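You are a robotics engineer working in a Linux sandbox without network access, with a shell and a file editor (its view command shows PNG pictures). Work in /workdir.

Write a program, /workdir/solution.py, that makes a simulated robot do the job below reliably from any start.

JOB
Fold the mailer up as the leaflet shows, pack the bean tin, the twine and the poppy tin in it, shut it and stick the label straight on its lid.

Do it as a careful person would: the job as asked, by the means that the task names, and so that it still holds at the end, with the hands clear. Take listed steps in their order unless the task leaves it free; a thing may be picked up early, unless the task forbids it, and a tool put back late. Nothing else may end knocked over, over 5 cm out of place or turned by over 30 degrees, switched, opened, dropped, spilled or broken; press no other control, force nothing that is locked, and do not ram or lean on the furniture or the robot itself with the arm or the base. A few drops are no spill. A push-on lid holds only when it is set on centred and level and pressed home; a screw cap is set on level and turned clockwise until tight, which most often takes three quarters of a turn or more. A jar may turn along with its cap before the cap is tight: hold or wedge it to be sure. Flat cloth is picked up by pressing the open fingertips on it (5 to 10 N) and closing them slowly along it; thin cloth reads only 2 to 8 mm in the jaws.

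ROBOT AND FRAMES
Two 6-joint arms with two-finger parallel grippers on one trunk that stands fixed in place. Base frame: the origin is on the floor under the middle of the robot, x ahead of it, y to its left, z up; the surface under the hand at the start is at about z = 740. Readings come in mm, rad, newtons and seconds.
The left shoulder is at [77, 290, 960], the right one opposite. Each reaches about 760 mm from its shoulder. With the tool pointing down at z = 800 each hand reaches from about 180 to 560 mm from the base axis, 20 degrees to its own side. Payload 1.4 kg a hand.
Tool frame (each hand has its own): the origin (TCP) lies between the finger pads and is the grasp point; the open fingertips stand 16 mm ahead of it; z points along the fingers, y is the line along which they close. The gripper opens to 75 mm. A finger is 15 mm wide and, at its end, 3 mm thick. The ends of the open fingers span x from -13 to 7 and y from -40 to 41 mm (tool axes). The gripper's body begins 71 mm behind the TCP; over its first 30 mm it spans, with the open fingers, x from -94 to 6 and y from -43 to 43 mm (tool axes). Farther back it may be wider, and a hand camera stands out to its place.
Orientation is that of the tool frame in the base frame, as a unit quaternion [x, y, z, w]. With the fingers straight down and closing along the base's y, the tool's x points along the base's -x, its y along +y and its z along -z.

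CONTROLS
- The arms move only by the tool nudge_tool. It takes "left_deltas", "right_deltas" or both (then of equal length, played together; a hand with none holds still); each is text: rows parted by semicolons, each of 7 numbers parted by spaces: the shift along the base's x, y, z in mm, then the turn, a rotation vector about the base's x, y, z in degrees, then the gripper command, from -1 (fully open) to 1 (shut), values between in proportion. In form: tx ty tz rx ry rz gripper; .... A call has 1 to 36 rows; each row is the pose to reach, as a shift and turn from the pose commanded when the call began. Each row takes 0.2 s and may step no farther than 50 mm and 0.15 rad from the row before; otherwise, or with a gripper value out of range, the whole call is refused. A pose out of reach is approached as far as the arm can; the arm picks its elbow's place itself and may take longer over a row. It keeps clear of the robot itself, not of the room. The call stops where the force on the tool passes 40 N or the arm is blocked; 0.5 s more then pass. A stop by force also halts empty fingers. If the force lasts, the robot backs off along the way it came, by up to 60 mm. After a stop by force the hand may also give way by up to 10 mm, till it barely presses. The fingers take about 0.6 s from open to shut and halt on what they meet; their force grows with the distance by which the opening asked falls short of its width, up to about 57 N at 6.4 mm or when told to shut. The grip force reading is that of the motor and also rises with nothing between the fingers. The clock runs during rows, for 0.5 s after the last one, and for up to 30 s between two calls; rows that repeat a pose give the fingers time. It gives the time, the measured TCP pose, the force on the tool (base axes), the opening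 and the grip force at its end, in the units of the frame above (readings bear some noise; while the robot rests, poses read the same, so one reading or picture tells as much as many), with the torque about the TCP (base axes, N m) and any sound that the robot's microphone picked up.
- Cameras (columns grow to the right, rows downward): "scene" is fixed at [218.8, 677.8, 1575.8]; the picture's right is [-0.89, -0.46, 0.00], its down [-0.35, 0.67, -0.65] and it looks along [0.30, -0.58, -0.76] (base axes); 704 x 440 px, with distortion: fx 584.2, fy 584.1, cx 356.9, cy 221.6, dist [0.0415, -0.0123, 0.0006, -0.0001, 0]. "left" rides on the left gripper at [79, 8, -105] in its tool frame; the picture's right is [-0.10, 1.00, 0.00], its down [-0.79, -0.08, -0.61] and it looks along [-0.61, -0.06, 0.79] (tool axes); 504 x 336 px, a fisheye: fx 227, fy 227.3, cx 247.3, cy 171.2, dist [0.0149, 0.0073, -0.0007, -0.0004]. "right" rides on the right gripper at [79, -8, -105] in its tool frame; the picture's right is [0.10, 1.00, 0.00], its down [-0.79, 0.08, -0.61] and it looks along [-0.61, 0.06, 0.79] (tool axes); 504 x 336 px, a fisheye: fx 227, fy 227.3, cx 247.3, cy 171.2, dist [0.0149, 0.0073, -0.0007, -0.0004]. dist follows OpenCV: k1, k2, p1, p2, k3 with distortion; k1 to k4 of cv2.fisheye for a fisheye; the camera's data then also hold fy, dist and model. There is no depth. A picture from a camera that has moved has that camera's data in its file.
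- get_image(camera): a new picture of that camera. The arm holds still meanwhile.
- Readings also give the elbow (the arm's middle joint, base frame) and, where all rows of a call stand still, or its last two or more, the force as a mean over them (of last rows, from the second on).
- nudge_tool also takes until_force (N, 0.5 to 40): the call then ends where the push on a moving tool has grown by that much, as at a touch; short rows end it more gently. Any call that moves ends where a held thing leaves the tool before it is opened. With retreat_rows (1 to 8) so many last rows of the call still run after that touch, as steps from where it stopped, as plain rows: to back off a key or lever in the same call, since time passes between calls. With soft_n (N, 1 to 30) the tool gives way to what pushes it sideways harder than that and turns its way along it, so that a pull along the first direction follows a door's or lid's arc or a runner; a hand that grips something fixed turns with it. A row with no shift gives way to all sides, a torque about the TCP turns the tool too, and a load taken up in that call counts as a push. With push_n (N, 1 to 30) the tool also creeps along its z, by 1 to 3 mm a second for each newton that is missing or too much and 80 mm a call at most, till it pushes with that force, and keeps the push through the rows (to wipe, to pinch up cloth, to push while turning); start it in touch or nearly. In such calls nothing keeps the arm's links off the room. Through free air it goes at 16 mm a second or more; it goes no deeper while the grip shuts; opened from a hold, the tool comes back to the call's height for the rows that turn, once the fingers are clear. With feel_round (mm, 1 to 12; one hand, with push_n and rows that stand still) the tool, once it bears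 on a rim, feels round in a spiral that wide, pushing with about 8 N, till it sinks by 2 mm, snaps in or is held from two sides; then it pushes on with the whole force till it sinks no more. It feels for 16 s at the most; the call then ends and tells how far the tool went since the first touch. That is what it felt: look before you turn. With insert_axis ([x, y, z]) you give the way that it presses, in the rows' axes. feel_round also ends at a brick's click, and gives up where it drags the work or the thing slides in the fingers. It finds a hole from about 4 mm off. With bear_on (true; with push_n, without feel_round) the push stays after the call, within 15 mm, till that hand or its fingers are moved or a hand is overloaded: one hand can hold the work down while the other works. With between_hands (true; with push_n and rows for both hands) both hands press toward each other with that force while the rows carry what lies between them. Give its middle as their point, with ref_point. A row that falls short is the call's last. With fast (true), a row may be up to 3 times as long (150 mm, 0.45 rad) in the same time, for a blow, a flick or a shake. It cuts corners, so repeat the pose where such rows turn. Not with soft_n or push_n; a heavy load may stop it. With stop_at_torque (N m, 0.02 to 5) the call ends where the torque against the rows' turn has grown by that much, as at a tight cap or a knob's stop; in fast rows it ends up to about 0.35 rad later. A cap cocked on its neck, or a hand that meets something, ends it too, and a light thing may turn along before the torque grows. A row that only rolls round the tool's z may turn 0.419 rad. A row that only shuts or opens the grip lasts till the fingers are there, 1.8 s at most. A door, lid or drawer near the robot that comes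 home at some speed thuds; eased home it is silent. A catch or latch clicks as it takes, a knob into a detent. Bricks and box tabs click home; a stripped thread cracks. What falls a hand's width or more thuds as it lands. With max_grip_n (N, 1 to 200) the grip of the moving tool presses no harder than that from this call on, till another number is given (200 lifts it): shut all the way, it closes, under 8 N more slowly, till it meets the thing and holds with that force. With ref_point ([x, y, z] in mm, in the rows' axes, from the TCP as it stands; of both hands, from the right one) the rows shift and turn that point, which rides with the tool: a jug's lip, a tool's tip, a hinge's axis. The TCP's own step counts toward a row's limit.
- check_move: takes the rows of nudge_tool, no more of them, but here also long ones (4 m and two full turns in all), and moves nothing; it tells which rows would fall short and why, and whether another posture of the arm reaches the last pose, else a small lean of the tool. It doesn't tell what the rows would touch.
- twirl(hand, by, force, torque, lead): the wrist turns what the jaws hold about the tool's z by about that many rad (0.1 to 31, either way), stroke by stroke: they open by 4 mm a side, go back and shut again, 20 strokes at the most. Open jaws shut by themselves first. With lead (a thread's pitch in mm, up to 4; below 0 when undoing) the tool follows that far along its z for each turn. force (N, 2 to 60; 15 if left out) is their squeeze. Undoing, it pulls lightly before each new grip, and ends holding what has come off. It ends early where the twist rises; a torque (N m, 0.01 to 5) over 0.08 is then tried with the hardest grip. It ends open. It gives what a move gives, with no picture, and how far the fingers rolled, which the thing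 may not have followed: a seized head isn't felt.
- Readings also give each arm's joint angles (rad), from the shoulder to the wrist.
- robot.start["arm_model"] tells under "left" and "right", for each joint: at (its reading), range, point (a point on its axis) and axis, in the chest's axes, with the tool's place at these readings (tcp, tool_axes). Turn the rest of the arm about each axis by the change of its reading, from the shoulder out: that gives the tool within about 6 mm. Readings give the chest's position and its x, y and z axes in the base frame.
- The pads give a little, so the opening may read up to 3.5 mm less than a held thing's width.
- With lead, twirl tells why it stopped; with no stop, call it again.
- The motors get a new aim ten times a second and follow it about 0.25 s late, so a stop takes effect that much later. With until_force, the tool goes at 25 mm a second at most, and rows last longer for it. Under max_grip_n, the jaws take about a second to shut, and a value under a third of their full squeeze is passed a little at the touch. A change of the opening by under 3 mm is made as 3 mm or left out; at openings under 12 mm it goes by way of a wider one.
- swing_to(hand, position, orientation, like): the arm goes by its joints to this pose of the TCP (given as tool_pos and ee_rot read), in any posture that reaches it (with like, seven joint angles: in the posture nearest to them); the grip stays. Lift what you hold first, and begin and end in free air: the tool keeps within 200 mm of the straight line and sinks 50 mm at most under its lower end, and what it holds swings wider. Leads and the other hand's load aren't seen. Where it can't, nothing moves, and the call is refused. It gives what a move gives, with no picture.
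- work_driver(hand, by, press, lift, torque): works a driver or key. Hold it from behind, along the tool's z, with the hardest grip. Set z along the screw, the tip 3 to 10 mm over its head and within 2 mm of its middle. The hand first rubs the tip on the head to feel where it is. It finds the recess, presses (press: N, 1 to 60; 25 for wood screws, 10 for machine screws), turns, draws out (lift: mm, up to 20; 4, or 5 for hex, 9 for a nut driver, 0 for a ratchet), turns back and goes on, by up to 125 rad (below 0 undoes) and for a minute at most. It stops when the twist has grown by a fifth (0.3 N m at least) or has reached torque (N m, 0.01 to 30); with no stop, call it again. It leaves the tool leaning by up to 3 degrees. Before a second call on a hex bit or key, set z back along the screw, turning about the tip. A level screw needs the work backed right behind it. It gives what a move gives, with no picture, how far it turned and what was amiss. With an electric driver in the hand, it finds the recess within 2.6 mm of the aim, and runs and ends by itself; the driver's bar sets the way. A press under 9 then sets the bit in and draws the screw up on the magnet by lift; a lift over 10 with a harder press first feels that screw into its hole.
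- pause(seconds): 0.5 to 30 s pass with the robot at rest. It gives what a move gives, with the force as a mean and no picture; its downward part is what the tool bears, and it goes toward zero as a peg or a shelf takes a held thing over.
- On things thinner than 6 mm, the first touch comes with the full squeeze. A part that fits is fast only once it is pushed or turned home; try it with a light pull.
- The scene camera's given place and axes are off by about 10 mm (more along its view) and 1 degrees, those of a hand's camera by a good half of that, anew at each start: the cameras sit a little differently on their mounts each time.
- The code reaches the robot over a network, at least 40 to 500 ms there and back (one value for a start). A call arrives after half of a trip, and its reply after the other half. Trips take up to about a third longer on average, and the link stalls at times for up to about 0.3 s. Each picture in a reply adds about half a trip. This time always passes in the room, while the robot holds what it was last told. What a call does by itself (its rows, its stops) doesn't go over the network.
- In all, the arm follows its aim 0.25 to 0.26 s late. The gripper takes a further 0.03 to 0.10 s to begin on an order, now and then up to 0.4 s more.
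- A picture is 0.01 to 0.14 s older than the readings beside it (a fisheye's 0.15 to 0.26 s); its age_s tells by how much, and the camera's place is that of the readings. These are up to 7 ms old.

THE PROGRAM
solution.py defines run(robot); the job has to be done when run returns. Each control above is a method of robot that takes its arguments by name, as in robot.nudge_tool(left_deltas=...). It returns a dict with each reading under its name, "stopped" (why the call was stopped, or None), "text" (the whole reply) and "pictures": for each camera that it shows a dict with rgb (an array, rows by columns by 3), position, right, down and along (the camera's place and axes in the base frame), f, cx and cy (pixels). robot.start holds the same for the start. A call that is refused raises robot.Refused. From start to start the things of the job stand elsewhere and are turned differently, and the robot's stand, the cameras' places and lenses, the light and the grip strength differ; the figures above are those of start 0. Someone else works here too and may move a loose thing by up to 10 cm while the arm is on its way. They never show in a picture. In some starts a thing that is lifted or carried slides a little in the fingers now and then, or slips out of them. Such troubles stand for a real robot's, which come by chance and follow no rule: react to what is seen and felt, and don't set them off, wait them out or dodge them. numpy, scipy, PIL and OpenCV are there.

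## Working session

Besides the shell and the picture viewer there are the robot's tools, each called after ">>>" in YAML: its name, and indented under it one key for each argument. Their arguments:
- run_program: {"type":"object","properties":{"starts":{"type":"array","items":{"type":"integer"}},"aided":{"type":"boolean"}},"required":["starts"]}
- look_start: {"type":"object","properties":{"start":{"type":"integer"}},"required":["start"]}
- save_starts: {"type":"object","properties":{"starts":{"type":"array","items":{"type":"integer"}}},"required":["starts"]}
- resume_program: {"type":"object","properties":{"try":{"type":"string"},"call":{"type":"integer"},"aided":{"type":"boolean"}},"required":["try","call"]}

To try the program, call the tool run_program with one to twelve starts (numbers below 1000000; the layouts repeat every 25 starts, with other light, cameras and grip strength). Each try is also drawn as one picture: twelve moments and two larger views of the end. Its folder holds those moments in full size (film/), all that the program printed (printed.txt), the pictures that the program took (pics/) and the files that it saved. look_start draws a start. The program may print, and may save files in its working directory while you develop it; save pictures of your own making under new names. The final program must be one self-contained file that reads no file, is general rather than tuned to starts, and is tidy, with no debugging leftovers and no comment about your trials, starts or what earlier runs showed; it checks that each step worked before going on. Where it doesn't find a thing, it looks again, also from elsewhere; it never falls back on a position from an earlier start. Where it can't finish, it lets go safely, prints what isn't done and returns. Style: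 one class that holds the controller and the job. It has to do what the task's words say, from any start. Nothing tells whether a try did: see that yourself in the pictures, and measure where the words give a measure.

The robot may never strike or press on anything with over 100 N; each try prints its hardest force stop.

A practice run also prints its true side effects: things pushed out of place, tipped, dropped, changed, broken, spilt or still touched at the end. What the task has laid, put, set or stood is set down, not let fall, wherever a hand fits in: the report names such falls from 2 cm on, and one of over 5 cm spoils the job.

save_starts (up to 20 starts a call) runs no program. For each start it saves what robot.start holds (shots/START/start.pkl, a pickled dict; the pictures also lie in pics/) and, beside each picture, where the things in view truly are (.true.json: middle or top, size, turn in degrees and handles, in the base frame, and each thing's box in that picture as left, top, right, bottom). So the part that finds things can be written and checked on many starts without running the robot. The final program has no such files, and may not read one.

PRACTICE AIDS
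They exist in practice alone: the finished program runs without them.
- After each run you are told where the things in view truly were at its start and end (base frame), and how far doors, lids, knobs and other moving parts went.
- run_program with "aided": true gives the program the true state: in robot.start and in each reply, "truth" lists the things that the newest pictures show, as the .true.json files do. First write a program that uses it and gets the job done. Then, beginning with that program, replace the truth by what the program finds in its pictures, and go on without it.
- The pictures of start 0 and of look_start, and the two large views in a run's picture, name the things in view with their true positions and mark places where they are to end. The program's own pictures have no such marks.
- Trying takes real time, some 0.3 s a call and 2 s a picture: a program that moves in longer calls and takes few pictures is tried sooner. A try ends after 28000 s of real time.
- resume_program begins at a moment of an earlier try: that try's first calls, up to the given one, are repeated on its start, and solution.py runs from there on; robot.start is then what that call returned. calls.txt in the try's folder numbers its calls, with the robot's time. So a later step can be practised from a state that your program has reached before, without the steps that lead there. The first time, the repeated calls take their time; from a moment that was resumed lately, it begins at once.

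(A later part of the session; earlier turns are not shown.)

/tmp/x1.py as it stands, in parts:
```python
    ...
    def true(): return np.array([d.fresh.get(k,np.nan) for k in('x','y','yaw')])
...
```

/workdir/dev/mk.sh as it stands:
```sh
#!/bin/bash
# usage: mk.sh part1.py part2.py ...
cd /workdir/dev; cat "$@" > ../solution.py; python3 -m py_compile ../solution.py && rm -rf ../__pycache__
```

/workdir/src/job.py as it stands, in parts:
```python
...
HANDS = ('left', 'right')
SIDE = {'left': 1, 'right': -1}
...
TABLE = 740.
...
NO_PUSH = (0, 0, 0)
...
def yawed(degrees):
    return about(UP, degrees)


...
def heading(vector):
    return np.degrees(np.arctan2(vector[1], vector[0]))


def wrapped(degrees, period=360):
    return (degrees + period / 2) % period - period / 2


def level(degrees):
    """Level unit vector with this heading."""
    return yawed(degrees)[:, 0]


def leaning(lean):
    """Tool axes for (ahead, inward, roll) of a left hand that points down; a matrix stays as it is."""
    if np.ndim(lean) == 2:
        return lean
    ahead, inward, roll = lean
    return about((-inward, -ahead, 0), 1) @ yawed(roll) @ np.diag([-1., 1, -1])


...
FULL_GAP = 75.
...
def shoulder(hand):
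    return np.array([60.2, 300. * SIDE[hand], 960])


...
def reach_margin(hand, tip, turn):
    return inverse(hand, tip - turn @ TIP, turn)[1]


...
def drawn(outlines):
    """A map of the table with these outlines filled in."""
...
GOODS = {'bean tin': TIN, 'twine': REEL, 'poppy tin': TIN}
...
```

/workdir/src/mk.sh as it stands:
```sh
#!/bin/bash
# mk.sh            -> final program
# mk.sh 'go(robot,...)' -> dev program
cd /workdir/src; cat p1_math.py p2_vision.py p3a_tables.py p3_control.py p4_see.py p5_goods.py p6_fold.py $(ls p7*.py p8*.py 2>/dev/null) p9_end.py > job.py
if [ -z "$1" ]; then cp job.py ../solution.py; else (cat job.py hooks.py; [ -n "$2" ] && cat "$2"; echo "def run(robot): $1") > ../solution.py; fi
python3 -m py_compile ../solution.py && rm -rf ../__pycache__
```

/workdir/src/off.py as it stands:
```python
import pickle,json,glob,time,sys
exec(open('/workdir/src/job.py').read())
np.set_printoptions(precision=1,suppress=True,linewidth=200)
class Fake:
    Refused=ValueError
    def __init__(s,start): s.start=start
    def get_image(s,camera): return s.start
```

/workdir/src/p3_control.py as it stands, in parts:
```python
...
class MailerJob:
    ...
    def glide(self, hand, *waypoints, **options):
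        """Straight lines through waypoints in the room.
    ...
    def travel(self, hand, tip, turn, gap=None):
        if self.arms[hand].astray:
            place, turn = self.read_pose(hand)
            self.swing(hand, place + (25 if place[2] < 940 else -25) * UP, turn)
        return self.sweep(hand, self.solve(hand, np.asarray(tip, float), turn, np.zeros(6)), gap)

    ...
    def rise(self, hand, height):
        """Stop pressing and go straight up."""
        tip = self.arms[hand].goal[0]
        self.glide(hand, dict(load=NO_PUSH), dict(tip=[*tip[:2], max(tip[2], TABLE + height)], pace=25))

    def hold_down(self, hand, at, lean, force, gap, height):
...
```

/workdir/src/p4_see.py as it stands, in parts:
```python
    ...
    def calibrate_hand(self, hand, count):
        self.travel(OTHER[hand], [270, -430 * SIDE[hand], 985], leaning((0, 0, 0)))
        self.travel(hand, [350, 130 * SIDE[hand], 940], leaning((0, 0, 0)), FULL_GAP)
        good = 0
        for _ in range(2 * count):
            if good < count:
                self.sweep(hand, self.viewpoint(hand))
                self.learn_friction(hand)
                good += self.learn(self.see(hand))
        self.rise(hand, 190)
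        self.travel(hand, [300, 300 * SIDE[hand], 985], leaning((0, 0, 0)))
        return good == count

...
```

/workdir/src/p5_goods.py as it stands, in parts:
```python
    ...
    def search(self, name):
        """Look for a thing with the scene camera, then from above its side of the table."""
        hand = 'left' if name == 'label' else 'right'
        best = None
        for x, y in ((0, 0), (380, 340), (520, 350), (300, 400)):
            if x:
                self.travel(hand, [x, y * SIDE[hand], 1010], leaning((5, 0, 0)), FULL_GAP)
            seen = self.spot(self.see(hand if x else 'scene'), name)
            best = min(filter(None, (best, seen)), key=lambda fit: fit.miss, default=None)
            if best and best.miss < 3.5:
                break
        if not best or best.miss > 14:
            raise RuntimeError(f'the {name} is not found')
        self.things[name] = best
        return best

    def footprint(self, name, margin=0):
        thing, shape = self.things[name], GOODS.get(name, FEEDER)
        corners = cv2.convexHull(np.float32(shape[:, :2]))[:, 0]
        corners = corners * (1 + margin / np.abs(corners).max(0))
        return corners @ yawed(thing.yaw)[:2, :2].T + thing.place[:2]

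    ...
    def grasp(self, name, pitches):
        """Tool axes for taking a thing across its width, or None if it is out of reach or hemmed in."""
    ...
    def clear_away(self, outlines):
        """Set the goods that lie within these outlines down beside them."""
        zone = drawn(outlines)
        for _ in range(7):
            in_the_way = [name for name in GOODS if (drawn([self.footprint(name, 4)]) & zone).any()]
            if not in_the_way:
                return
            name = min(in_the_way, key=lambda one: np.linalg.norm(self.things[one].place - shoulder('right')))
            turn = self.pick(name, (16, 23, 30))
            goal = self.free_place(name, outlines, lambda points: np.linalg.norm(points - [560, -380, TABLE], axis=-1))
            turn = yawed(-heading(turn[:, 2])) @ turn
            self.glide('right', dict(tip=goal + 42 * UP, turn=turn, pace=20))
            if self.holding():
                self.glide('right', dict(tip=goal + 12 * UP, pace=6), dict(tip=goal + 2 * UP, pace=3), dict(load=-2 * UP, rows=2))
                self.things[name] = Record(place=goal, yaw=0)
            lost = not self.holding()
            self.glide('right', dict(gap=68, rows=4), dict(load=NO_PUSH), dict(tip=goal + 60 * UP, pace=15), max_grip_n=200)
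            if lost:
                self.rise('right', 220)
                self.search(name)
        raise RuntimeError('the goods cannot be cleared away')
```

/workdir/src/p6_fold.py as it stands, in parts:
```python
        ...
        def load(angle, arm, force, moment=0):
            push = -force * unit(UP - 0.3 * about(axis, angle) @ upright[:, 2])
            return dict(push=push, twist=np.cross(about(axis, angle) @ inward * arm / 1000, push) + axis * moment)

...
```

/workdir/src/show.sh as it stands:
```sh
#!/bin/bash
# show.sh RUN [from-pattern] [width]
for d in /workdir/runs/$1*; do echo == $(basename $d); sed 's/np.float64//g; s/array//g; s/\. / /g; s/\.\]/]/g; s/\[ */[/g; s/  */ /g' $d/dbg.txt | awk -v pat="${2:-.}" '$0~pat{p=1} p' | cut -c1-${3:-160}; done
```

```bash
cd /workdir/dev; cat e14.py e15.py; echo ------; tail -32 ../runs/062_start1/solution.py; echo -----; tail -32 ../runs/063_start1/solution.py; ../src/show.sh 070 . 170 | tail -60
```

```text
def run(robot):
    watchdog(1500); h='left'; y=-14
    d=begin(robot,'058/339'); base=dict(TRAY,back=90); tool=lambda a:ry(D(-a))@own((0,25,-90))
    def top(l,u,gap,a,f,**kw): return S(on('lid',dict(base,lid=l),134.2+u,y,-1.5),tool(a),gap=gap,off=gap/2,push=f*normal('lid',dict(base,lid=l)),**kw)
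    for a in((70,84,60,20,2.2),(73,86,75,8,2.2),(80,88,75,5,2.2),(88,90,75,3,3),(90,90,75,3,6),(90,90,75,3,12)): d.mv(h,top(*a,n=3),S(n=2)); d.say(a,h)
    d.mv(h,S(n=10)); d.say('held',h)
    d.mv(h,top(90,90,75,3,0,n=3),top(80,90,75,3,0),top(55,90,75,3,0)); d.say('off',h); d.rise(h,170); d.fly(h,(-30,200,200),(10,20,-75)); d.mv(h,S(n=25)); d.say('later',h); d.mark('pressed')
    d.pic('scene')
def lab(d,tag,h='left'):
    T={t['name']:t for t in d.r.get('truth',[])}; t=T.get('label'); d.say(tag,h); m=d.truth['mailer']
    if t: dbg('    label',np.round(rz(-D(m['yaw']+90))@(np.array(t['centre'])-m['centre'])),t['yaw']-m['yaw'],t['tilt'],t['foot_top_z'])
def run(robot):
    watchdog(1500); h='left'; o='right'
    d=begin(robot,'063/laid'); arc=lambda t:np.array([47-77*np.cos(D(t)),44,77+77*np.sin(D(t))])
    d.hold(o,(10,22),(5,30,-30),10,0,z=125) if 0 else None
    d.fly(o,(12,22,120),(5,30,-30),0); d.mv(o,S((12,22,86)),S((12,22,76),step=4),S(push=(0,0,-10),n=3)); lab(d,'pinned',o)
    d.mv(h,S(gap=14,off=-7,at=arc(3),n=4),max_grip_n=200); lab(d,'open')
    for k in(6,12,20,30,42): d.mv(h,S(arc(3)-[k,0,0],off=-7,step=4),S(n=1)); lab(d,k)
    d.pic('scene'); d.mark('free'); d.mv(h,S(arc(3)+[-42,15,50])); d.fly(h,(-20,220,200),(10,20,-75),0); lab(d,'away'); d.pic(o)
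    d.mv(o,S(push=(0,0,0),n=2),S((12,22,100))); d.locate()
    for x in(30,0,-30):
        d.mv(o,*[s for y in(44,22,0,-22,-44) for s in(S((x,y,86),(5,15,-30),step=15),S((x,y,74)),S(push=(0,0,-5),n=2),S((x,y,86),push=(0,0,0),n=2))]); lab(d,x,o)
    d.fly(o,(20,90,190),(10,25,-30)); d.pic(o); lab(d,'end',o); d.mark('end')
------
def shut(d,h,y=-14,bv=(-10,50,-30),brace=True):
    o=OTHER[h]; d.locate(); base=dict(TRAY,wingL=95,wingR=95,back=90); d.skip=('tuck','lid'); t0=truth(d,'tuck flap',52); l0=truth(d,'lid',0); tool=lambda a:ry(D(-a))@own((0,25,-90))
    def at(l,t,s,gap,a,f,fl=0,off=1.5,**kw):
        F=frames(dict(base,lid=l,tuck=t)); R,p=F['tuck']; L=F['lid'][0]
        return S(R@[253.7+s,y,-off]+p,tool(a),gap=gap,off=-gap/2,push=f*(R[:,2] if t>90 else -L[:,0])+fl*L[:,2],**kw)
    def say(t):
        if not d.truth: return d.say(t)
        R,p=frames(dict(base,lid=truth(d,'lid',0),tuck=truth(d,'tuck flap',0)))['tuck']; P,Q=d.now(h); m=d.truth['mailer']
        q=R.T@(rz(D(m['yaw']+90)).T@(P-Q[:,1]*d.r[h+'_opening']/2-np.r_[m['centre'][:2],741.5])-p); d.say('%s s=%.0f n=%.0f'%(t,q[0]-253.7,q[2]),h)
    d.mv(h,at(l0,t0,42,64,15,0,0,45,step=25),at(l0,t0,42,64,12,0,0,8,step=8)); say('over'); d.extra=np.zeros(3)
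    for a in((l0,t0+8,42,64,12,1),(l0+2,104,42,56,14,1.8),(l0+4,108,41,44,15,2,.7),(36,110,40,44,20,2,1.6),(45,112,40,44,25,2.2,2),(53,113,40,44,29,2.3,2.2),(60,113,40,44,33,2.3,2.2),(66,112,39,44,36,2.2,2.2)): d.firm(h,at(*a)); say('%s %s'%(a[:2],np.round(d.extra,1)))
    p=d.where(h); d.mv(h,S(push=(0,0,0),n=3),S(p-tool(36)[:,2]*50,gap=55))
    if brace: d.mv(o,S((95,80,80),push=(0,0,0),step=20)); d.fly(o,(30,230,150),(10,30,-30))
    d.rise(h,170); d.say('off',h); d.mark('entered')
def press_lid(d,h):
    d.locate(); base=dict(TRAY,back=91)
    def top(l,f,off=2,**kw): return S(on('lid',dict(base,lid=l),134.2+95,0,-off),(10,15,-90),gap=0,push=f*normal('lid',dict(base,lid=l)),**kw)
    d.mv(h,top(58,0,20))
    for a in((66,1.5),(75,2.5),(82,3),(89,4),(89,8),(89,14)): d.mv(h,top(*a,n=3),S(n=2)); d.say(a,h)
    d.mv(h,top(89,0,n=3),top(75,0),top(60,0,20)); d.say('off',h); d.fly(h,(-30,200,200),(10,20,-75)); d.mark('pressed')
def lab(d,tag):
    T={t['name']:t for t in d.r.get('truth',[])}; t=T.get('label'); f=T.get('label feeder'); d.rep('left',tag); dbg('    ',t and (t['centre'],t['yaw'],t['tilt'],t['foot_top_z']),f and (f['centre'],f['tilt']))
def run(robot):
    watchdog(1500); h='left'
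    d=begin(robot,'059/pressed'); L=d.truth['label']; a=D(L['yaw']+90); u=np.array([np.cos(a),np.sin(a),0]); v=np.cross(UP,u); e=np.array(L['centre'])-u*(45.5-14)+v*44
    R=rz(a)@ry(D(-62))@lean(0,0,-90)
    d.to(h,e-u*50+UP*90,R,G(30)); d.do(h,dict(p=e-u*45+UP*5),dict(p=e-u*10,step=6),dict(p=e+UP*2,step=4),dict(n=2)); lab(d,'at')
    d.do(h,dict(g=1,n=6),max_grip_n=30); lab(d,'shut'); d.pic('scene'); d.pic(h); d.mark('pinched'); e=d.now(h)[0]
    for k,s in((10,1),(20,4),(32,9),(45,15),(60,22),(80,30),(110,40)):
        d.do(h,dict(p=e+UP*k-v*s+u*3,step=5),dict(n=2)); lab(d,k); d.pic('scene')
        if (d.want[h][0]-d.now(h)[0])[2]>26: break
    d.pic(h); d.mark('peeled')
-----
def shut(d,h,y=-14,bv=(-10,50,-30),brace=True):
    o=OTHER[h]; d.locate(); base=dict(TRAY,wingL=95,wingR=95,back=90); d.skip=('tuck','lid'); t0=truth(d,'tuck flap',52); l0=truth(d,'lid',0); tool=lambda a:ry(D(-a))@own((0,25,-90))
    def at(l,t,s,gap,a,f,fl=0,off=1.5,**kw):
        F=frames(dict(base,lid=l,tuck=t)); R,p=F['tuck']; L=F['lid'][0]
        return S(R@[253.7+s,y,-off]+p,tool(a),gap=gap,off=-gap/2,push=f*(R[:,2] if t>90 else -L[:,0])+fl*L[:,2],**kw)
    def say(t):
        if not d.truth: return d.say(t)
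        R,p=frames(dict(base,lid=truth(d,'lid',0),tuck=truth(d,'tuck flap',0)))['tuck']; P,Q=d.now(h); m=d.truth['mailer']
        q=R.T@(rz(D(m['yaw']+90)).T@(P-Q[:,1]*d.r[h+'_opening']/2-np.r_[m['centre'][:2],741.5])-p); d.say('%s s=%.0f n=%.0f'%(t,q[0]-253.7,q[2]),h)
    d.mv(h,at(l0,t0,42,64,15,0,0,45,step=25),at(l0,t0,42,64,12,0,0,8,step=8)); say('over'); d.extra=np.zeros(3)
    for a in((l0,t0+8,42,64,12,1),(l0+2,104,42,56,14,1.8),(l0+4,108,41,44,15,2,.7),(36,110,40,44,20,2,1.6),(45,112,40,44,25,2.2,2),(53,113,40,44,29,2.3,2.2),(60,113,40,44,33,2.3,2.2),(66,112,39,44,36,2.2,2.2)): d.firm(h,at(*a)); say('%s %s'%(a[:2],np.round(d.extra,1)))
    p=d.where(h); d.mv(h,S(push=(0,0,0),n=3),S(p-tool(36)[:,2]*50,gap=55))
    if brace: d.mv(o,S((95,80,80),push=(0,0,0),step=20)); d.fly(o,(30,230,150),(10,30,-30))
    d.rise(h,170); d.say('off',h); d.mark('entered')
def press_lid(d,h):
    d.locate(); base=dict(TRAY,back=91)
    def top(l,f,off=2,**kw): return S(on('lid',dict(base,lid=l),134.2+95,0,-off),(10,15,-90),gap=0,push=f*normal('lid',dict(base,lid=l)),**kw)
    d.mv(h,top(58,0,20))
    for a in((66,1.5),(75,2.5),(82,3),(89,4),(89,8),(89,14)): d.mv(h,top(*a,n=3),S(n=2)); d.say(a,h)
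    d.mv(h,top(89,0,n=3),top(75,0),top(60,0,20)); d.say('off',h); d.fly(h,(-30,200,200),(10,20,-75)); d.mark('pressed')
def lab(d,tag,h='left'):
    T={t['name']:t for t in d.r.get('truth',[])}; t=T.get('label'); d.say(tag,h); m=d.truth['mailer']
    if t: dbg('    label',np.round(rz(-D(m['yaw']+90))@(np.array(t['centre'])-m['centre'])),t['yaw']-m['yaw'],t['tilt'],t['foot_top_z'])
def run(robot):
    watchdog(1500); h='left'
    d=begin(robot,'062/peeled'); d.locate(); R=ry(D(-62))@lean(0,0,-90); arc=lambda t:np.array([47-77*np.cos(D(t)),44,77+77*np.sin(D(t))])
    d.fly('right',(0,230,190),(10,30,0),0); d.fly(h,arc(45)+[0,0,30],R); lab(d,'over'); d.fly('right',(20,90,170),(10,35,-30)); d.pic('right'); d.pic('scene')
    for t in(45,38,30,22,15,8,3): d.mv(h,S(arc(t),step=4),S(n=2)); lab(d,t); t in(38,22,3) and (d.pic('right'),d.pic('scene'))
    d.mark('laid')
    d.mv(h,S(gap=14,off=-7,at=arc(3),n=4),max_grip_n=200); lab(d,'open'); d.pic('right')
    for k in(10,20,35): d.mv(h,S(arc(3)-[k,0,0],off=-7,step=4),S(n=1)); lab(d,k); d.pic('right')
    d.pic('scene')
== 070_start0
32 rise r [-25 7 196] err [6 -2 8] op 75 x=453 y=92 yaw=28
calibrated {'left': '0.0', 'right': '0.5', 'scene': '0.0'} [457.8 88.7 28 ] ([453.0, 92.0, 741.0], 28.0)
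 left lag [9 29 20 18 17 18] bias [0 -4 -2 0 0 0] foot [0 0 0] cam [0 0 0]
 right lag [7.6 28.4 16.4 15.7 17.4 17.7] bias [-0.2 -4.6 -3.2 -0.9 -1.2 0.3] foot [-1.1 0.1 2.4] cam [-6.6 0.4 1.9]
namespace(near=(268.0), right=(-404.0), far=(782.0))
37 spot bean tin scene (([427.9, -201.7]), -37, (1.0)) err (([0.8, -0.5]), -2)
38 spot twine scene (([485 , -297.4]), -86, (1.5)) err (([-0.4, 0.1]), 61)
39 spot poppy tin scene (([311.8, -150.5]), 64, (1.4)) err (([0.4, -1.1]), -2)
40 spot label scene (([608.3, 392.4]), -27, (0.5)) err (([-0.3, -1.3]), 0)
41 prepare l [-4 394 244] err [2 5 0] op 75 x=458 y=89
43 spot poppy tin right (([310.2, -150.1]), 66, (0.9)) err (([-1.1, -0.6]), 0)
51 spot bean tin right (([426.2, -202.4]), -36, (0.8)) err (([-0.8, -1.2]), -1)
59 spot twine right (([486.4, -297.4]), -47, (0.5)) err (([1 , 0.1]), -80)
70 LOOK r 350 0.74 | off: x-1 | 
74 slide r [-217 237 5] err [3 -0 2] op 0 x=403 y=18 yaw=7
79 LOOK r 297 0.60 | off: back+3 x-8 y-3 yaw-1 | 
83 slide r [-2 179 5] err [0 1 2] op 0 x=386 y=6 yaw=2
88 LOOK r 371 0.72 | off: x-2 | 
 learn failed 133 left
 learn failed 135 left
END 172 real 250
== 070_start5
32 rise r [-42 35 193] err [5 -1 4] op 75 x=338 y=90 yaw=18
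calibrated {'left': '0.0', 'right': '0.6', 'scene': '0.0'} [329.8 87.8 17.5] ([338.0, 90.0, 741.0], 18.0)
 left lag [9 29 20 18 17 18] bias [0 -4 -2 0 0 0] foot [0 0 0] cam [0 0 0]
 right lag [7.3 26.6 16.4 18 17.6 19.7] bias [-0.2 -3.5 -1 0 -1 0.3] foot [0.1 -0.9 1.9] cam [0.6 3.1 -2.9]
namespace(near=(204.0), right=(-404.0), far=(714.0))
37 spot bean tin scene (([412.7, -251.9]), -69, (10.1)) err (([14.9, 17.9]), 15)
38 search r [-81 420 266] err [0 -3 -2] op 75 x=330 y=88
39 spot bean tin right (([395.4, -265.5]), -83, (0.7)) err (([-2.4, 4.3]), 1)
40 spot twine scene (([492.3, -287.2]), -87, (1.9)) err (([-1.4, 0.4]), 33)
41 spot poppy tin scene None err None
43 spot poppy tin right (([308.6, -339.9]), -86, (7.3)) err (([14.4, 1.1]), -61)
END 47 real 61
```

```bash
cd /workdir/src && python3 - <<'E'
import re
def sub(f,a,b):
    s=open(f).read(); assert s.count(a)==1,(f,a,s.count(a)); open(f,'w').write(s.replace(a,b))
sub('p4_see.py',"""        self.rise(hand, 190)
        self.travel(hand, [300, 300 * SIDE[hand], 985], leaning((0, 0, 0)))""","""        self.travel(hand, [350, 130 * SIDE[hand], 960], leaning((0, 0, 0)))
        self.travel(hand, [300, 300 * SIDE[hand], 985], leaning((0, 0, 0)))""")
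sub('p3_control.py','''        """Stop pressing and go straight up."""
        tip = self.arms[hand].goal[0]
        self.glide(hand, dict(load=NO_PUSH), dict(tip=[*tip[:2], max(tip[2], TABLE + height)], pace=25))
''','''        """Stop pressing and go up, drawing back as far as the arm's reach demands."""
        tip, turn = self.arms[hand].goal
        top, back = np.r_[tip[:2], max(tip[2], TABLE + height)], level(heading(shoulder(hand) - tip))
        top = max((top + back * k for k in range(0, 130, 10)), key=lambda place: min(0, reach_margin(hand, place, turn)))
        self.glide(hand, dict(load=NO_PUSH), dict(tip=top, pace=25))
''')
sub('p5_goods.py',"""        for x, y in ((0, 0), (380, 340), (520, 350), (300, 400)):
            if x:
                self.travel(hand, [x, y * SIDE[hand], 1010], leaning((5, 0, 0)), FULL_GAP)
""","""        for x, y, pitch in ((0, 0, 0), (300, 330, -12), (430, 330, 5), (240, 330, -28), (330, 160, -5)):
            if x:
                self.travel(hand, [x, y * SIDE[hand], 985], leaning((pitch, 0, 0)), FULL_GAP)
""")
sub('p5_goods.py','''        """Set the goods that lie within these outlines down beside them."""
        zone = drawn(outlines)
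        for _ in range(7):
            in_the_way = [name for name in GOODS if (drawn([self.footprint(name, 4)]) & zone).any()]
''','''        """Set the goods that lie within these outlines, or awkwardly, down beside them."""
        zone = drawn(outlines)
        for attempt in range(8):
            in_the_way = [name for name in GOODS if (drawn([self.footprint(name, 4)]) & zone).any()
                          or attempt < 3 and self.grasp(name, [12]) is None]
''')
E
cat > /tmp/t1.py <<'E'
exec(open('/workdir/src/off.py').read())
for x,y,p in ((300, 330, -12), (430, 330, 5), (240, 330, -28), (330, 160, -5)):
    print(x,y,p,[round(reach_margin(h,np.array([x,y*SIDE[h],985.]),leaning((p,0,0))),2) for h in HANDS])
for n in range(12):
    T={}
    for f in glob.glob(f'/workdir/shots/{n}/pics/*.true.json'):
        for t in json.load(open(f))['things']: T[t['name']]=t
    L=T['label']; print(n,L['centre'],wrapped(L['yaw']+90),'| mailer',T['mailer']['centre'][:2],wrapped(T['mailer']['yaw']+90),'|',[(k,v['centre'][:2]) for k,v in T.items() if not k.startswith(('mailer','label')) and k not in GOODS])
E
./mk.sh "go(robot,final='raise_front_wall',limit=1500)"; python3 /tmp/t1.py
```

```text
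300 330 -12 [np.float64(-0.05), np.float64(-0.05)]
430 330 5 [np.float64(0.09), np.float64(0.09)]
240 330 -28 [np.float64(-0.19), np.float64(-0.19)]
330 160 -5 [np.float64(0.01), np.float64(0.01)]
0 [602.0, 398.0, 815.0] -27.0 | mailer [453.0, 92.0] 28.0 | []
1 [456.0, 309.0, 815.0] 31.0 | mailer [372.0, -52.0] 0.0 | []
2 [456.0, 367.0, 815.0] 2.0 | mailer [334.0, -46.0] 19.0 | []
3 [476.0, 386.0, 815.0] -36.0 | mailer [322.0, 20.0] -37.0 | []
4 [385.0, 418.0, 815.0] -32.0 | mailer [422.0, 27.0] 25.0 | []
5 [563.0, 354.0, 815.0] -27.0 | mailer [338.0, 90.0] 18.0 | []
6 [597.0, 300.0, 815.0] 12.0 | mailer [394.0, -23.0] 18.0 | [('new foam ring', [365.0, 700.0]), ('scrap tray', [525.0, 590.0])]
7 [507.0, 372.0, 815.0] 14.0 | mailer [421.0, -37.0] 1.0 | []
8 [370.0, 376.0, 815.0] 35.0 | mailer [355.0, 63.0] 4.0 | []
9 [303.0, 336.0, 815.0] -33.0 | mailer [331.0, -93.0] 14.0 | []
10 [574.0, 404.0, 815.0] 10.0 | mailer [423.0, 41.0] -1.0 | []
11 [480.0, 467.0, 815.0] 15.0 | mailer [330.0, 120.0] -1.0 | []
```

```bash
cd /workdir/src && cat > sub.py <<'E'
def sub(f,a,b):
    s=open('/workdir/src/'+f).read(); assert s.count(a)==1,(f,a,s.count(a)); open('/workdir/src/'+f,'w').write(s.replace(a,b))
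E
python3 - <<'E'
from sub import sub
sub('p5_goods.py',"""        for x, y, pitch in ((0, 0, 0), (300, 330, -12), (430, 330, 5), (240, 330, -28), (330, 160, -5)):
            if x:
                self.travel(hand, [x, y * SIDE[hand], 985], leaning((pitch, 0, 0)), FULL_GAP)
""","""        for x, y, roll in ((0, 0, 0), (330, 270, 50), (450, 330, 0), (330, 340, -70)):
            if x:
                self.travel(hand, [x, y * SIDE[hand], 960], yawed(roll * SIDE[hand]) @ leaning((3, 0, 0)), FULL_GAP)
""")
E
./mk.sh "go(robot,final='raise_front_wall',limit=1500)"; cat > /tmp/t1.py <<'E'
exec(open('/workdir/src/off.py').read())
for x,y,r in ((330, 270, 50), (450, 330, 0), (330, 340, -70)):
    print(x,y,r,[round(reach_margin(h,np.array([x,y*SIDE[h],960.]),yawed(r*SIDE[h])@leaning((3,0,0))),2) for h in HANDS])
E
python3 /tmp/t1.py
```

```text
330 270 50 [np.float64(0.26), np.float64(0.26)]
450 330 0 [np.float64(0.1), np.float64(0.1)]
330 340 -70 [np.float64(0.24), np.float64(0.24)]
```

>>> run_program:
  starts: [0,5]
  aided: true

```text
start 0: the program ran to its end; ended at 751 s after 388 calls; force stops 3, the hardest at 40 N; side effects: none; picture: runs/071_start0/film.png
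truly, at the start (base frame, mm): mailer middle [453.0, 92.0, 741.0], turned -62.0 degrees; bean tin middle [424.0, -198.0, 748.0], turned 145.0 degrees; mailer inside top [456.0, 94.0, 743.0], turned -62.0 degrees; twine middle [483.0, -294.0, 749.0], turned -147.0 degrees; poppy tin middle [308.0, -147.0, 748.0], turned -114.0 degrees; label middle [602.0, 398.0, 815.0], turned -117.0 degrees; mailer left front ear middle [309.0, 154.0, 741.0], turned to -0.0 degrees (shut 90.0, open 0.0); mailer front wall middle [367.0, 46.0, 741.0], turned to 0.0 degrees (shut 90.0, open 0.0); mailer left outer wall middle [389.0, 211.0, 741.0], turned to 0.0 degrees (shut 90.0, open 0.0); mailer left wall top middle [370.0, 246.0, 741.0], turned to 0.0 degrees (shut 90.0, open 0.0); mailer left inner wall middle [351.0, 281.0, 741.0], turned to 0.0 degrees (shut 90.0, open 0.0); mailer left back ear middle [480.0, 246.0, 741.0], turned to 0.0 degrees (shut 90.0, open 0.0); mailer right front ear middle [426.0, -62.0, 741.0], turned to -0.0 degrees (shut 90.0, open 0.0); mailer back wall middle [539.0, 139.0, 741.0], turned to -0.0 degrees (shut 90.0, open 0.0); mailer right outer wall middle [517.0, -27.0, 741.0], turned to 0.0 degrees (shut 90.0, open 0.0); mailer right wall top middle [536.0, -62.0, 741.0], turned to 0.0 degrees (shut 90.0, open 0.0)
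truly, at the end (base frame, mm): mailer middle [382.0, 19.0, 741.0], turned -88.0 degrees; bean tin middle [559.0, -280.0, 748.0], turned -179.0 degrees; mailer inside top [386.0, 19.0, 743.0], turned -88.0 degrees; twine middle [473.0, -354.0, 749.0], turned -145.0 degrees; poppy tin middle [561.0, -355.0, 748.0], turned -180.0 degrees; label middle [602.0, 398.0, 815.0], turned -117.0 degrees; mailer right lid wing middle [465.0, -92.0, 873.0], turned to 0.0 degrees (shut 90.0, open 0.0); mailer left lid wing middle [457.0, 136.0, 873.0], turned to 0.1 degrees (shut 90.0, open 0.0); mailer right inner wall middle [389.0, -193.0, 753.0], turned to 18.1 degrees (shut 90.0, open 0.0); mailer left inner wall middle [374.0, 232.0, 749.0], turned to 12.7 degrees (shut 90.0, open 0.0); mailer tuck flap middle [473.0, 22.0, 965.0], turned to 0.0 degrees (shut 90.0, open 0.0); mailer right wall top middle [388.0, -156.0, 742.0], turned to 0.1 degrees (shut 90.0, open 0.0); mailer left wall top middle [375.0, 194.0, 742.0], turned to -1.4 degrees (shut 90.0, open 0.0); mailer right back ear middle [462.0, -99.0, 775.0], turned to -20.9 degrees (shut 90.0, open 0.0); mailer left front ear middle [283.0, 138.0, 754.0], turned to 0.0 degrees (shut 90.0, open 0.0); mailer left back ear middle [453.0, 143.0, 775.0], turned to -20.9 degrees (shut 90.0, open 0.0)
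truly, parts that move: mailer left front ear turns from 90 (shut) to 0 (open) degrees: -0 at the start, -0 to -0 on the way, 0 at the end; mailer front wall turns from 90 (shut) to 0 (open) degrees: 0 at the start, 0 to 54.4 on the way, 21.6 at the end; mailer left outer wall turns from 90 (shut) to 0 (open) degrees: 0 at the start, -0.9 to 0.4 on the way, 0.1 at the end; mailer left wall top turns from 90 (shut) to 0 (open) degrees: 0 at the start, -5.3 to 0.3 on the way, -1.4 at the end; mailer left inner wall turns from 90 (shut) to 0 (open) degrees: 0 at the start, 0 to 51.8 on the way, 12.7 at the end; mailer left back ear turns from 90 (shut) to 0 (open) degrees: 0 at the start, -39.8 to 0.1 on the way, -20.9 at the end; mailer right front ear turns from 90 (shut) to 0 (open) degrees: -0 at the start, -0 to -0 on the way, 0 at the end; mailer back wall turns from 90 (shut) to 0 (open) degrees: -0 at the start, -0.2 to 152.5 on the way, 81.9 at the end
Stopped: the mailer cannot be brought into place. Not done: the front wall.

start 5: the program ran to its end; ended at 716 s after 347 calls; force stops 1, the hardest at 40 N; side effects: none; picture: runs/071_start5/film.png
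truly, at the start (base frame, mm): mailer middle [338.0, 90.0, 741.0], turned -72.0 degrees; bean tin middle [409.0, -267.0, 748.0], turned -84.0 degrees; mailer inside top [342.0, 91.0, 743.0], turned -72.0 degrees; twine middle [505.0, -284.0, 749.0], turned -120.0 degrees; poppy tin middle [306.0, -339.0, 748.0], turned 155.0 degrees; label middle [563.0, 354.0, 815.0], turned -117.0 degrees; mailer right inner wall middle [404.0, -114.0, 741.0], turned to 0.0 degrees (shut 90.0, open 0.0); mailer front wall middle [245.0, 59.0, 741.0], turned to 0.0 degrees (shut 90.0, open 0.0); mailer right wall top middle [392.0, -77.0, 741.0], turned to 0.0 degrees (shut 90.0, open 0.0); mailer left outer wall middle [296.0, 218.0, 741.0], turned to 0.0 degrees (shut 90.0, open 0.0); mailer back wall middle [431.0, 120.0, 741.0], turned to -0.0 degrees (shut 90.0, open 0.0); mailer left front ear middle [208.0, 176.0, 741.0], turned to -0.0 degrees (shut 90.0, open 0.0); mailer right outer wall middle [380.0, -39.0, 741.0], turned to 0.0 degrees (shut 90.0, open 0.0); mailer right front ear middle [284.0, -57.0, 741.0], turned to -0.0 degrees (shut 90.0, open 0.0); mailer left back ear middle [392.0, 236.0, 741.0], turned to 0.0 degrees (shut 90.0, open 0.0); mailer left wall top middle [284.0, 256.0, 741.0], turned to 0.0 degrees (shut 90.0, open 0.0)
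truly, at the end (base frame, mm): mailer middle [321.0, -78.0, 742.0], turned -81.0 degrees; bean tin middle [576.0, -284.0, 748.0], turned 1.0 degrees; mailer inside top [325.0, -77.0, 743.0], turned -81.0 degrees; twine middle [492.0, -359.0, 749.0], turned -120.0 degrees; poppy tin middle [572.0, -356.0, 748.0], turned -179.0 degrees; label middle [563.0, 354.0, 815.0], turned -117.0 degrees; mailer right wall top middle [348.0, -251.0, 742.0], turned to -0.0 degrees (shut 90.0, open 0.0); mailer right outer wall middle [342.0, -211.0, 742.0], turned to 0.0 degrees (shut 90.0, open 0.0); mailer right inner wall middle [354.0, -290.0, 742.0], turned to 0.0 degrees (shut 90.0, open 0.0); mailer right back ear middle [435.0, -185.0, 742.0], turned to 0.0 degrees (shut 90.0, open 0.0); mailer right front ear middle [244.0, -214.0, 742.0], turned to 0.2 degrees (shut 90.0, open 0.0); mailer left inner wall middle [289.0, 134.0, 742.0], turned to 0.0 degrees (shut 90.0, open 0.0); mailer left wall top middle [295.0, 95.0, 742.0], turned to 0.0 degrees (shut 90.0, open 0.0); mailer back wall middle [418.0, -63.0, 742.0], turned to -0.0 degrees (shut 90.0, open 0.0); mailer right lid wing middle [531.0, -162.0, 742.0], turned to 0.0 degrees (shut 90.0, open 0.0); mailer left back ear middle [398.0, 58.0, 742.0], turned to 0.0 degrees (shut 90.0, open 0.0)
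truly, parts that move: mailer right inner wall turns from 90 (shut) to 0 (open) degrees: 0 at the start, 0 to 0.1 on the way, 0 at the end; mailer front wall turns from 90 (shut) to 0 (open) degrees: 0 at the start, 0 to 0.8 on the way, 0.2 at the end; mailer right wall top turns from 90 (shut) to 0 (open) degrees: 0 at the start, -0.1 to 0 on the way, -0 at the end; mailer left outer wall turns from 90 (shut) to 0 (open) degrees: 0 at the start, 0 to 0 on the way, 0 at the end; mailer back wall turns from 90 (shut) to 0 (open) degrees: -0 at the start, -0.1 to -0 on the way, -0 at the end; mailer left front ear turns from 90 (shut) to 0 (open) degrees: -0 at the start, -0 to 0.1 on the way, 0.1 at the end; mailer right outer wall turns from 90 (shut) to 0 (open) degrees: 0 at the start, 0 to 0.1 on the way, 0 at the end; mailer right front ear turns from 90 (shut) to 0 (open) degrees: -0 at the start, -0 to 0.2 on the way, 0.2 at the end
Stopped: the front crease is not broken. Not done: breaking the creases, the back wall, the front wall.
```

```bash
cd /workdir; src/show.sh 071_start0 'MARK prepare' 150 | cut -c1-150; src/show.sh 071_start5 'MARK prepare' 150 | head -50
```

```text
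== 071_start0
MARK prepare call 174 real 257
178 LOOK r 490 0.99 | off: | 
179 prise r [-103 44 60] err [-2 4 -4] op 75 tilt -8.3 gf 0 
180 prise r [-104 41 3] err [-3 1 -3] op 75 tilt -8.2 gf 0 
181 prise r [-95 35 -1] err [5 -4 8] op 75 tilt -10.5 gf 0 x=386 y=15
182 prise r [-96 38 -3] err [-1 3 -1] op 69 tilt -8.5 gf 11 
183 prise r [-76 35 30] err [8 -3 -1] op 68 tilt 44.8 gf 9 front=54
184 prise r [-79 35 31] err [6 -3 0] op 74 tilt 45.5 gf 0 front=22
185 prise r [-100 37 117] err [-4 -1 4] op 75 tilt 0.5 gf 0 x=382 y=13
189 LOOK r 585 0.98 front=22 | off: | 
191 prise r [-1 218 73] err [-1 -1 -1] op 75 tilt 4.8 gf 0 
192 prise r [-2 220 14] err [-2 0 -1] op 75 tilt 4.8 gf 0 
193 prise r [-2 219 5] err [-3 -0 5] op 75 tilt 4.8 gf 0 
194 prise r [-2 220 4] err [-3 0 4] op 75 tilt 4.6 gf 0 
195 prise r [-3 216 4] err [-2 6 1] op 75 tilt 3.3 gf 0 
196 prise r [-3 215 4] err [-2 6 1] op 75 tilt 3.4 gf 0 
197 prise r [-4 214 4] err [-2 5 1] op 75 tilt 3.5 gf 0 
198 prise r [-4 213 4] err [-2 3 1] op 75 tilt 3.6 gf 0 
199 prise r [-4 212 4] err [-2 3 1] op 75 tilt 3.7 gf 0 
200 prise r [-5 213 4] err [-2 1 0] op 75 tilt 3.9 gf 0 
201 prise r [-5 214 2] err [-2 2 -1] op 75 tilt 2.0 gf 0 
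202 prise r [-5 217 3] err [0 4 1] op 66 tilt 2.3 gf 5 
203 prise r [-3 201 33] err [2 -3 -1] op 60 tilt -50.1 gf 14 Rinner=52
204 prise r [-3 202 32] err [2 -2 -1] op 74 tilt -50.7 gf 0 Rinner=18 Rtop=-3
205 prise r [-2 220 118] err [3 3 3] op 75 tilt -0.8 gf 0 
209 LOOK r 346 0.96 Rinner=15 | off: | 
211 prise l [-1 222 71] err [-1 2 -3] op 75 tilt -4.9 gf 0 
212 prise l [-3 223 12] err [-3 3 -3] op 75 tilt -4.6 gf 0 
213 prise l [-3 221 1] err [-4 3 1] op 75 tilt -4.1 gf 0 
214 prise l [-3 221 1] err [-5 3 1] op 75 tilt -3.9 gf 0 
215 prise l [-4 219 1] err [-1 9 1] op 75 tilt -2.6 gf 0 y=11
216 prise l [-4 218 1] err [-1 9 1] op 75 tilt -2.7 gf 0 
217 prise l [-4 218 1] err [-1 8 1] op 75 tilt -2.7 gf 0 
218 prise l [-4 218 1] err [-1 8 1] op 75 tilt -2.7 gf 0 
219 prise l [-4 217 1] err [-1 7 1] op 75 tilt -2.9 gf 0 
220 prise l [-7 219 -1] err [-3 2 -2] op 75 tilt -2.9 gf 0 
221 prise l [-6 223 -0] err [0 4 1] op 62 tilt -2.6 gf 0 x=380 y=16
222 prise l [-5 211 20] err [1 1 -12] op 49 tilt 50.1 gf 0 
223 prise l [-4 216 30] err [2 7 -2] op 74 tilt 52.8 gf 0 
224 prise l [-4 227 115] err [3 3 3] op 75 tilt 0.9 gf 0 
228 LOOK l 507 0.98 Linner=0 | off: | 
229 prise l [-1 220 70] err [-1 1 -3] op 75 tilt -4.7 gf 0 
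230 prise l [-4 221 12] err [-4 2 -3] op 75 tilt -4.8 gf 0 
231 prise l [-4 221 2] err [-6 2 1] op 75 tilt -4.5 gf 0 
232 prise l [-5 221 1] err [-6 2 1] op 75 tilt -4.1 gf 0 
233 prise l [-5 220 1] err [-1 10 1] op 75 tilt -2.6 gf 1 
234 prise l [-5 218 1] err [-1 9 1] op 75 tilt -2.7 gf 1 
235 prise l [-5 217 1] err [-1 8 1] op 75 tilt -2.8 gf 1 
236 prise l [-5 217 1] err [-1 7 1] op 75 tilt -2.8 gf 1 
237 prise l [-5 216 1] err [-1 7 1] op 75 tilt -2.8 gf 1 
238 prise l [-7 219 0] err [-2 2 -0] op 74 tilt -3.1 gf 0 
239 prise l [-8 222 -2] err [-1 4 -2] op 61 tilt -2.5 gf 6 y=20
240 prise l [-6 210 19] err [2 2 -12] op 48 tilt 50.0 gf 0 x=378
241 prise l [-4 215 30] err [3 7 -1] op 74 tilt 52.9 gf 0 
242 prise l [-6 227 113] err [2 4 3] op 75 tilt 0.9 gf 0 
246 LOOK l 557 0.99 Linner=1 | off: | 
247 prise l [-2 220 71] err [-2 -0 -3] op 75 tilt -4.5 gf 0 
248 prise l [-2 221 12] err [-2 1 -3] op 75 tilt -4.7 gf 0 
249 prise l [-2 220 1] err [-3 1 1] op 75 tilt -4.0 gf 0 
250 prise l [-3 220 1] err [-4 1 1] op 75 tilt -4.0 gf 0 
251 prise l [-3 219 0] err [-1 10 1] op 75 tilt -2.5 gf 0 
252 prise l [-3 219 0] err [-1 9 1] op 75 tilt -2.5 gf 0 
253 prise l [-2 219 0] err [-1 9 1] op 75 tilt -2.5 gf 0 
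254 prise l [-2 219 1] err [-0 9 1] op 75 tilt -2.5 gf 0 
255 prise l [-2 218 1] err [-0 9 1] op 75 tilt -2.5 gf 1 
256 prise l [-4 221 0] err [-2 3 -0] op 74 tilt -3.0 gf 0 
257 prise l [-5 221 -2] err [-3 3 -2] op 74 tilt -1.9 gf 0 
258 prise l [-6 219 -1] err [-1 -2 1] op 62 tilt -2.0 gf 11 y=23
259 prise l [-3 201 28] err [2 -4 -3] op 62 tilt 49.8 gf 11 Linner=52
260 prise l [-3 203 29] err [2 -3 -2] op 74 tilt 50.4 gf 0 Linner=20 Ltop=-2
261 prise l [-4 220 113] err [1 1 2] op 75 tilt 0.6 gf 0 
265 LOOK l 594 0.99 Linner=18 | off: | 
267 prise r [116 114 73] err [14 -9 -0] op 75 tilt 1.6 gf 0 
268 prise r [103 121 16] err [1 -2 1] op 75 tilt 4.4 gf 0 
269 prise r [102 122 3] err [0 -1 3] op 75 tilt 4.5 gf 0 
270 prise r [102 122 2] err [1 -2 2] op 75 tilt 4.4 gf 0 
271 prise r [101 123 2] err [9 1 1] op 75 tilt 2.8 gf 0 
272 prise r [101 123 2] err [8 1 1] op 75 tilt 2.6 gf 0 
273 prise r [100 123 2] err [8 1 1] op 75 tilt 2.5 gf 0 Rtop=-1
274 prise r [100 123 2] err [8 1 1] op 75 tilt 2.6 gf 0 
275 prise r [98 123 2] err [6 0 1] op 75 tilt 2.7 gf 0 
276 prise r [100 121 -0] err [2 -2 -2] op 75 tilt 4.0 gf 0 
277 prise r [100 122 -0] err [1 -1 -1] op 75 tilt 1.2 gf 0 
278 prise r [99 121 -1] err [-1 -1 -1] op 67 tilt 2.0 gf 11 
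279 prise r [79 122 32] err [-0 1 -0] op 65 tilt -62.4 gf 10 Rbe=13 back=59
280 prise r [81 122 36] err [1 1 4] op 74 tilt -63.5 gf 0 Rbe=1 back=14 lid=-2 tilt=2
281 prise r [112 118 111] err [13 -3 1] op 75 tilt -2.8 gf 0 x=380 tilt=15
285 LOOK r 510 0.98 back=14 base=15 | off: x-3 | 
MARK break_creases call 285 real 449
288 hold_down l [-15 204 3] err [-9 6 -0] op 51 Linner=6 Ltop=-5 back=16 x=378 tilt=0
292 LOOK r 324 0.87 back=15 | off: | 
295 fold_back_wall r [-41 63 191] err [-1 1 1] op 0 lid=8 back=116
296 fold_back_wall r [9 63 38] err [5 1 28] op 0 Rbe=-23 back=148 lid=2 Lbe=-23
297 fold_back_wall r [7 63 34] err [3 1 24] op 0 Rbe=-40 back=152 Lbe=-40
298 fold_back_wall r [124 174 259] err [4 4 -1] op 0 Lbe=-21 back=87
302 LOOK r 188 0.79 back=86 lid=2 | off: Ltop+6 Lbe+21 | 
MARK raise_back_wall call 302 real 502
303 rise l [3 199 100] err [9 1 2] op 52 Linner=13 Ltop=-1
304 release_strip l [-32 204 237] err [-2 -1 2] op 52 Rbe=-21
 >> 305 ['right hand out of reach, approached as far as the arm can: row 12 (row 12: the arm would meet the other arm; short by 17.0 mm and 0.017 rad)
305 drag r [-27 -94 103] err [0 0 0] op 0 back=85
 >> 306 ['right hand out of reach, approached as far as the arm can: row 1 (row 1: the arm would meet the other arm; short by 28.0 mm and 0.017 rad)']
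307 slide r [-41 -88 64] err [-14 6 -40] op 0 
308 slide r [-42 -64 0] err [-34 19 -3] op 0 
314 LOOK r 244 0.87 | off: Rbe+21 | 
 >> 315 ['right hand out of reach, approached as far as the arm can: row 11 (row 11: the arm would meet the other arm; short by 20.0 mm and 0.0 rad)']
315 drag r [-29 -96 101] err [0 0 0] op 0 back=82
 >> 316 ['right hand out of reach, approached as far as the arm can: row 1 (row 1: the arm would meet the other arm; short by 21.0 mm and 0.017 rad)']
317 slide r [-34 -92 58] err [-7 10 -41] op 0 
318 slide r [-41 -70 0] err [-33 15 -3] op 0 
324 LOOK r 362 0.91 | off: | 
 >> 325 ['right hand out of reach, approached as far as the arm can: row 11 (row 11: the arm would meet the other arm; short by 19.0 mm and 0.0 rad)',
 >> 326 ['right hand out of reach, approached as far as the arm can: row 1 (row 1: the arm would meet the other arm; short by 11.0 mm and 0.0 rad)']
327 slide r [-40 -92 49] err [-10 13 -42] op 0 
 >> 328 ['stopped in row 5 (right hand): the force on the tool passed its limit at 40 N (the readings are from after the stop); the commanded pose is 
329 slide r [-45 -71 2] err [-37 14 -1] op 0 
334 LOOK r 237 0.88 | off: | 
 >> 335 ['right hand out of reach, approached as far as the arm can: row 12 (row 12: the arm would meet the other arm; short by 15.0 mm and 0.017 rad)
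 >> 336 ['right hand out of reach, approached as far as the arm can: row 2 (row 2: the arm would meet the other arm; short by 16.0 mm and 0.017 rad)']
337 slide r [-45 -89 32] err [-9 12 -42] op 0 
 >> 338 ['stopped in row 5 (right hand): the force on the tool passed its limit at 40 N (the readings are from after the stop); the commanded pose is 
339 slide r [-43 -76 2] err [-35 9 -1] op 0 
340 slide r [-42 -76 2] err [-35 9 -1] op 0 
341 slide r [-42 -76 2] err [-35 9 -1] op 0 
346 LOOK r 231 0.88 | off: | 
 >> 347 ['right hand out of reach, approached as far as the arm can: row 12 (row 12: the arm would meet the other arm; short by 12.0 mm and 0.017 rad)
 >> 348 ['right hand out of reach, approached as far as the arm can: row 2 (row 2: the arm would meet the other arm; short by 14.0 mm and 0.017 rad)']
349 slide r [-46 -91 31] err [-6 10 -39] op 0 
350 slide r [-44 -79 0] err [-36 6 -3] op 0 
351 slide r [-44 -79 0] err [-36 7 -3] op 0 
352 slide r [-44 -79 -0] err [-35 7 -3] op 0 
353 slide r [-44 -78 0] err [-36 7 -3] op 0 
359 LOOK r 368 0.90 | off: y-2 | 
 >> 360 ['right hand out of reach, approached as far as the arm can: row 11 (row 11: the arm would meet the other arm; short by 15.0 mm and 0.0 rad)']
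 >> 361 ['right hand out of reach, approached as far as the arm can: row 2 (row 2: the arm would meet the other arm; short by 12.0 mm and 0.0 rad)']
362 slide r [-41 -94 30] err [-9 12 -37] op 0 
363 slide r [-44 -81 1] err [-36 5 -2] op 0 
364 slide r [-44 -81 0] err [-36 5 -3] op 0 
365 slide r [-44 -81 0] err [-36 5 -3] op 0 
366 slide r [-44 -81 0] err [-36 5 -3] op 0 
372 LOOK r 377 0.91 | off: y-2 | 
 >> 373 ['right hand out of reach, approached as far as the arm can: row 11 (row 11: the arm would meet the other arm; short by 17.0 mm and 0.0 rad)',
 >> 374 ['right hand out of reach, approached as far as the arm can: row 2 (row 2: the arm would meet the other arm; short by 7.0 mm and 0.0 rad)']
375 slide r [-43 -91 26] err [-10 13 -37] op 0 
 >> 376 ['stopped in row 4 (right hand): the force on the tool passed its limit at 40 N (the readings are from after the stop); the commanded pose is 
377 slide r [-42 -81 2] err [-34 5 -1] op 0 
378 slide r [-42 -81 2] err [-34 6 -1] op 0 
379 slide r [-42 -81 2] err [-34 6 -1] op 0 
384 LOOK r 382 0.92 | off: | 
385 withdraw l [-34 212 240] err [-4 5 5] op 52 
END 388 real 615
== 071_start5
MARK prepare call 185 real 292
189 LOOK r 559 0.99 | off: | 
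190 prise r [-107 41 70] err [-3 1 -3] op 75 tilt -4.4 gf 0 
191 prise r [-109 42 13] err [-4 2 -2] op 75 tilt -4.3 gf 0 
192 prise r [-108 43 5] err [-5 4 5] op 75 tilt -3.4 gf 0 
193 prise r [-108 44 5] err [-5 5 4] op 75 tilt -3.2 gf 0 
194 prise r [-106 44 4] err [-11 1 0] op 75 tilt -2.4 gf 0 
195 prise r [-104 44 5] err [-9 1 1] op 75 tilt -2.6 gf 0 
196 prise r [-104 44 5] err [-9 1 1] op 75 tilt -2.7 gf 0 
197 prise r [-103 44 5] err [-8 1 1] op 75 tilt -2.8 gf 0 
198 prise r [-102 45 5] err [-7 2 1] op 75 tilt -3.0 gf 0 
199 prise r [-107 47 4] err [-6 2 -0] op 75 tilt -3.4 gf 0 
200 prise r [-107 47 2] err [-5 2 -2] op 75 tilt -1.1 gf 0 
201 prise r [-112 47 3] err [-5 1 1] op 60 tilt -1.8 gf 6 x=381
202 prise r [-94 45 19] err [5 -3 -16] op 43 tilt 44.1 gf 0 
203 prise r [-102 44 29] err [-3 -3 -6] op 74 tilt 46.9 gf 0 
204 prise r [-116 48 118] err [-4 1 4] op 75 tilt 0.3 gf 0 x=379 y=-27
208 LOOK r 552 0.99 front=1 | off: x+2 | 
209 prise r [-105 40 75] err [-0 0 2] op 75 tilt -4.9 gf 0 
210 prise r [-108 41 12] err [-3 1 -3] op 75 tilt -4.1 gf 0 
211 prise r [-108 43 5] err [-4 4 5] op 75 tilt -3.8 gf 0 
212 prise r [-108 43 5] err [-5 4 4] op 75 tilt -3.7 gf 0 
213 prise r [-105 44 4] err [-10 0 1] op 75 tilt -2.4 gf 0 
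214 prise r [-105 44 4] err [-10 1 1] op 75 tilt -2.4 gf 0 
215 prise r [-104 44 4] err [-9 1 1] op 75 tilt -2.5 gf 0 x=381
216 prise r [-104 44 4] err [-9 1 1] op 75 tilt -2.6 gf 0 
217 prise r [-103 44 4] err [-8 1 0] op 75 tilt -2.6 gf 0 
218 prise r [-109 47 4] err [-6 2 -0] op 75 tilt -3.5 gf 0 
219 prise r [-119 47 3] err [-10 -0 -1] op 52 tilt -2.3 gf 0 x=379
220 prise r [-101 44 17] err [4 -2 -22] op 37 tilt 44.1 gf 0 x=377
221 prise r [-110 44 30] err [-5 -2 -9] op 74 tilt 47.7 gf 0 
222 prise r [-121 45 118] err [-2 -1 3] op 75 tilt 0.4 gf 0 y=-31
226 LOOK r 549 0.99 front=0 | off: x+1 | 
227 prise r [-105 41 74] err [-0 1 0] op 75 tilt -5.1 gf 0 
228 prise r [-108 43 13] err [-3 3 -3] op 75 tilt -4.4 gf 0 
229 prise r [-107 42 6] err [-4 3 5] op 75 tilt -4.4 gf 0 
230 prise r [-107 42 5] err [-4 3 5] op 75 tilt -4.4 gf 0 
231 prise r [-105 43 4] err [-10 2 0] op 75 tilt -2.2 gf 0 
232 prise r [-105 43 4] err [-10 2 0] op 75 tilt -2.2 gf 0 
233 prise r [-104 43 4] err [-9 1 0] op 75 tilt -2.3 gf 0 
234 prise r [-104 44 4] err [-9 2 1] op 75 tilt -2.4 gf 0 
235 prise r [-103 44 4] err [-8 2 1] op 75 tilt -2.5 gf 0 
236 prise r [-109 45 5] err [-5 1 0] op 75 tilt -3.4 gf 0 
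237 prise r [-108 45 2] err [-5 2 -1] op 75 tilt -0.9 gf 0 
238 prise r [-111 48 3] err [-2 2 0] op 64 tilt -1.2 gf 1 x=375
 >> 239 ['stopped in row 5 (right hand): the force on the tool passed its limit at 40 N (the readings are from after the stop); the commanded pose is 
239 prise r [-107 44 7] err [0 0 0] op 58 tilt 3.0 gf 0 
240 prise r [-96 42 30] err [10 -2 23] op 74 tilt 45.5 gf 0 
241 prise r [-117 49 112] err [-7 2 -1] op 75 tilt 0.1 gf 0 x=370 y=-33
```

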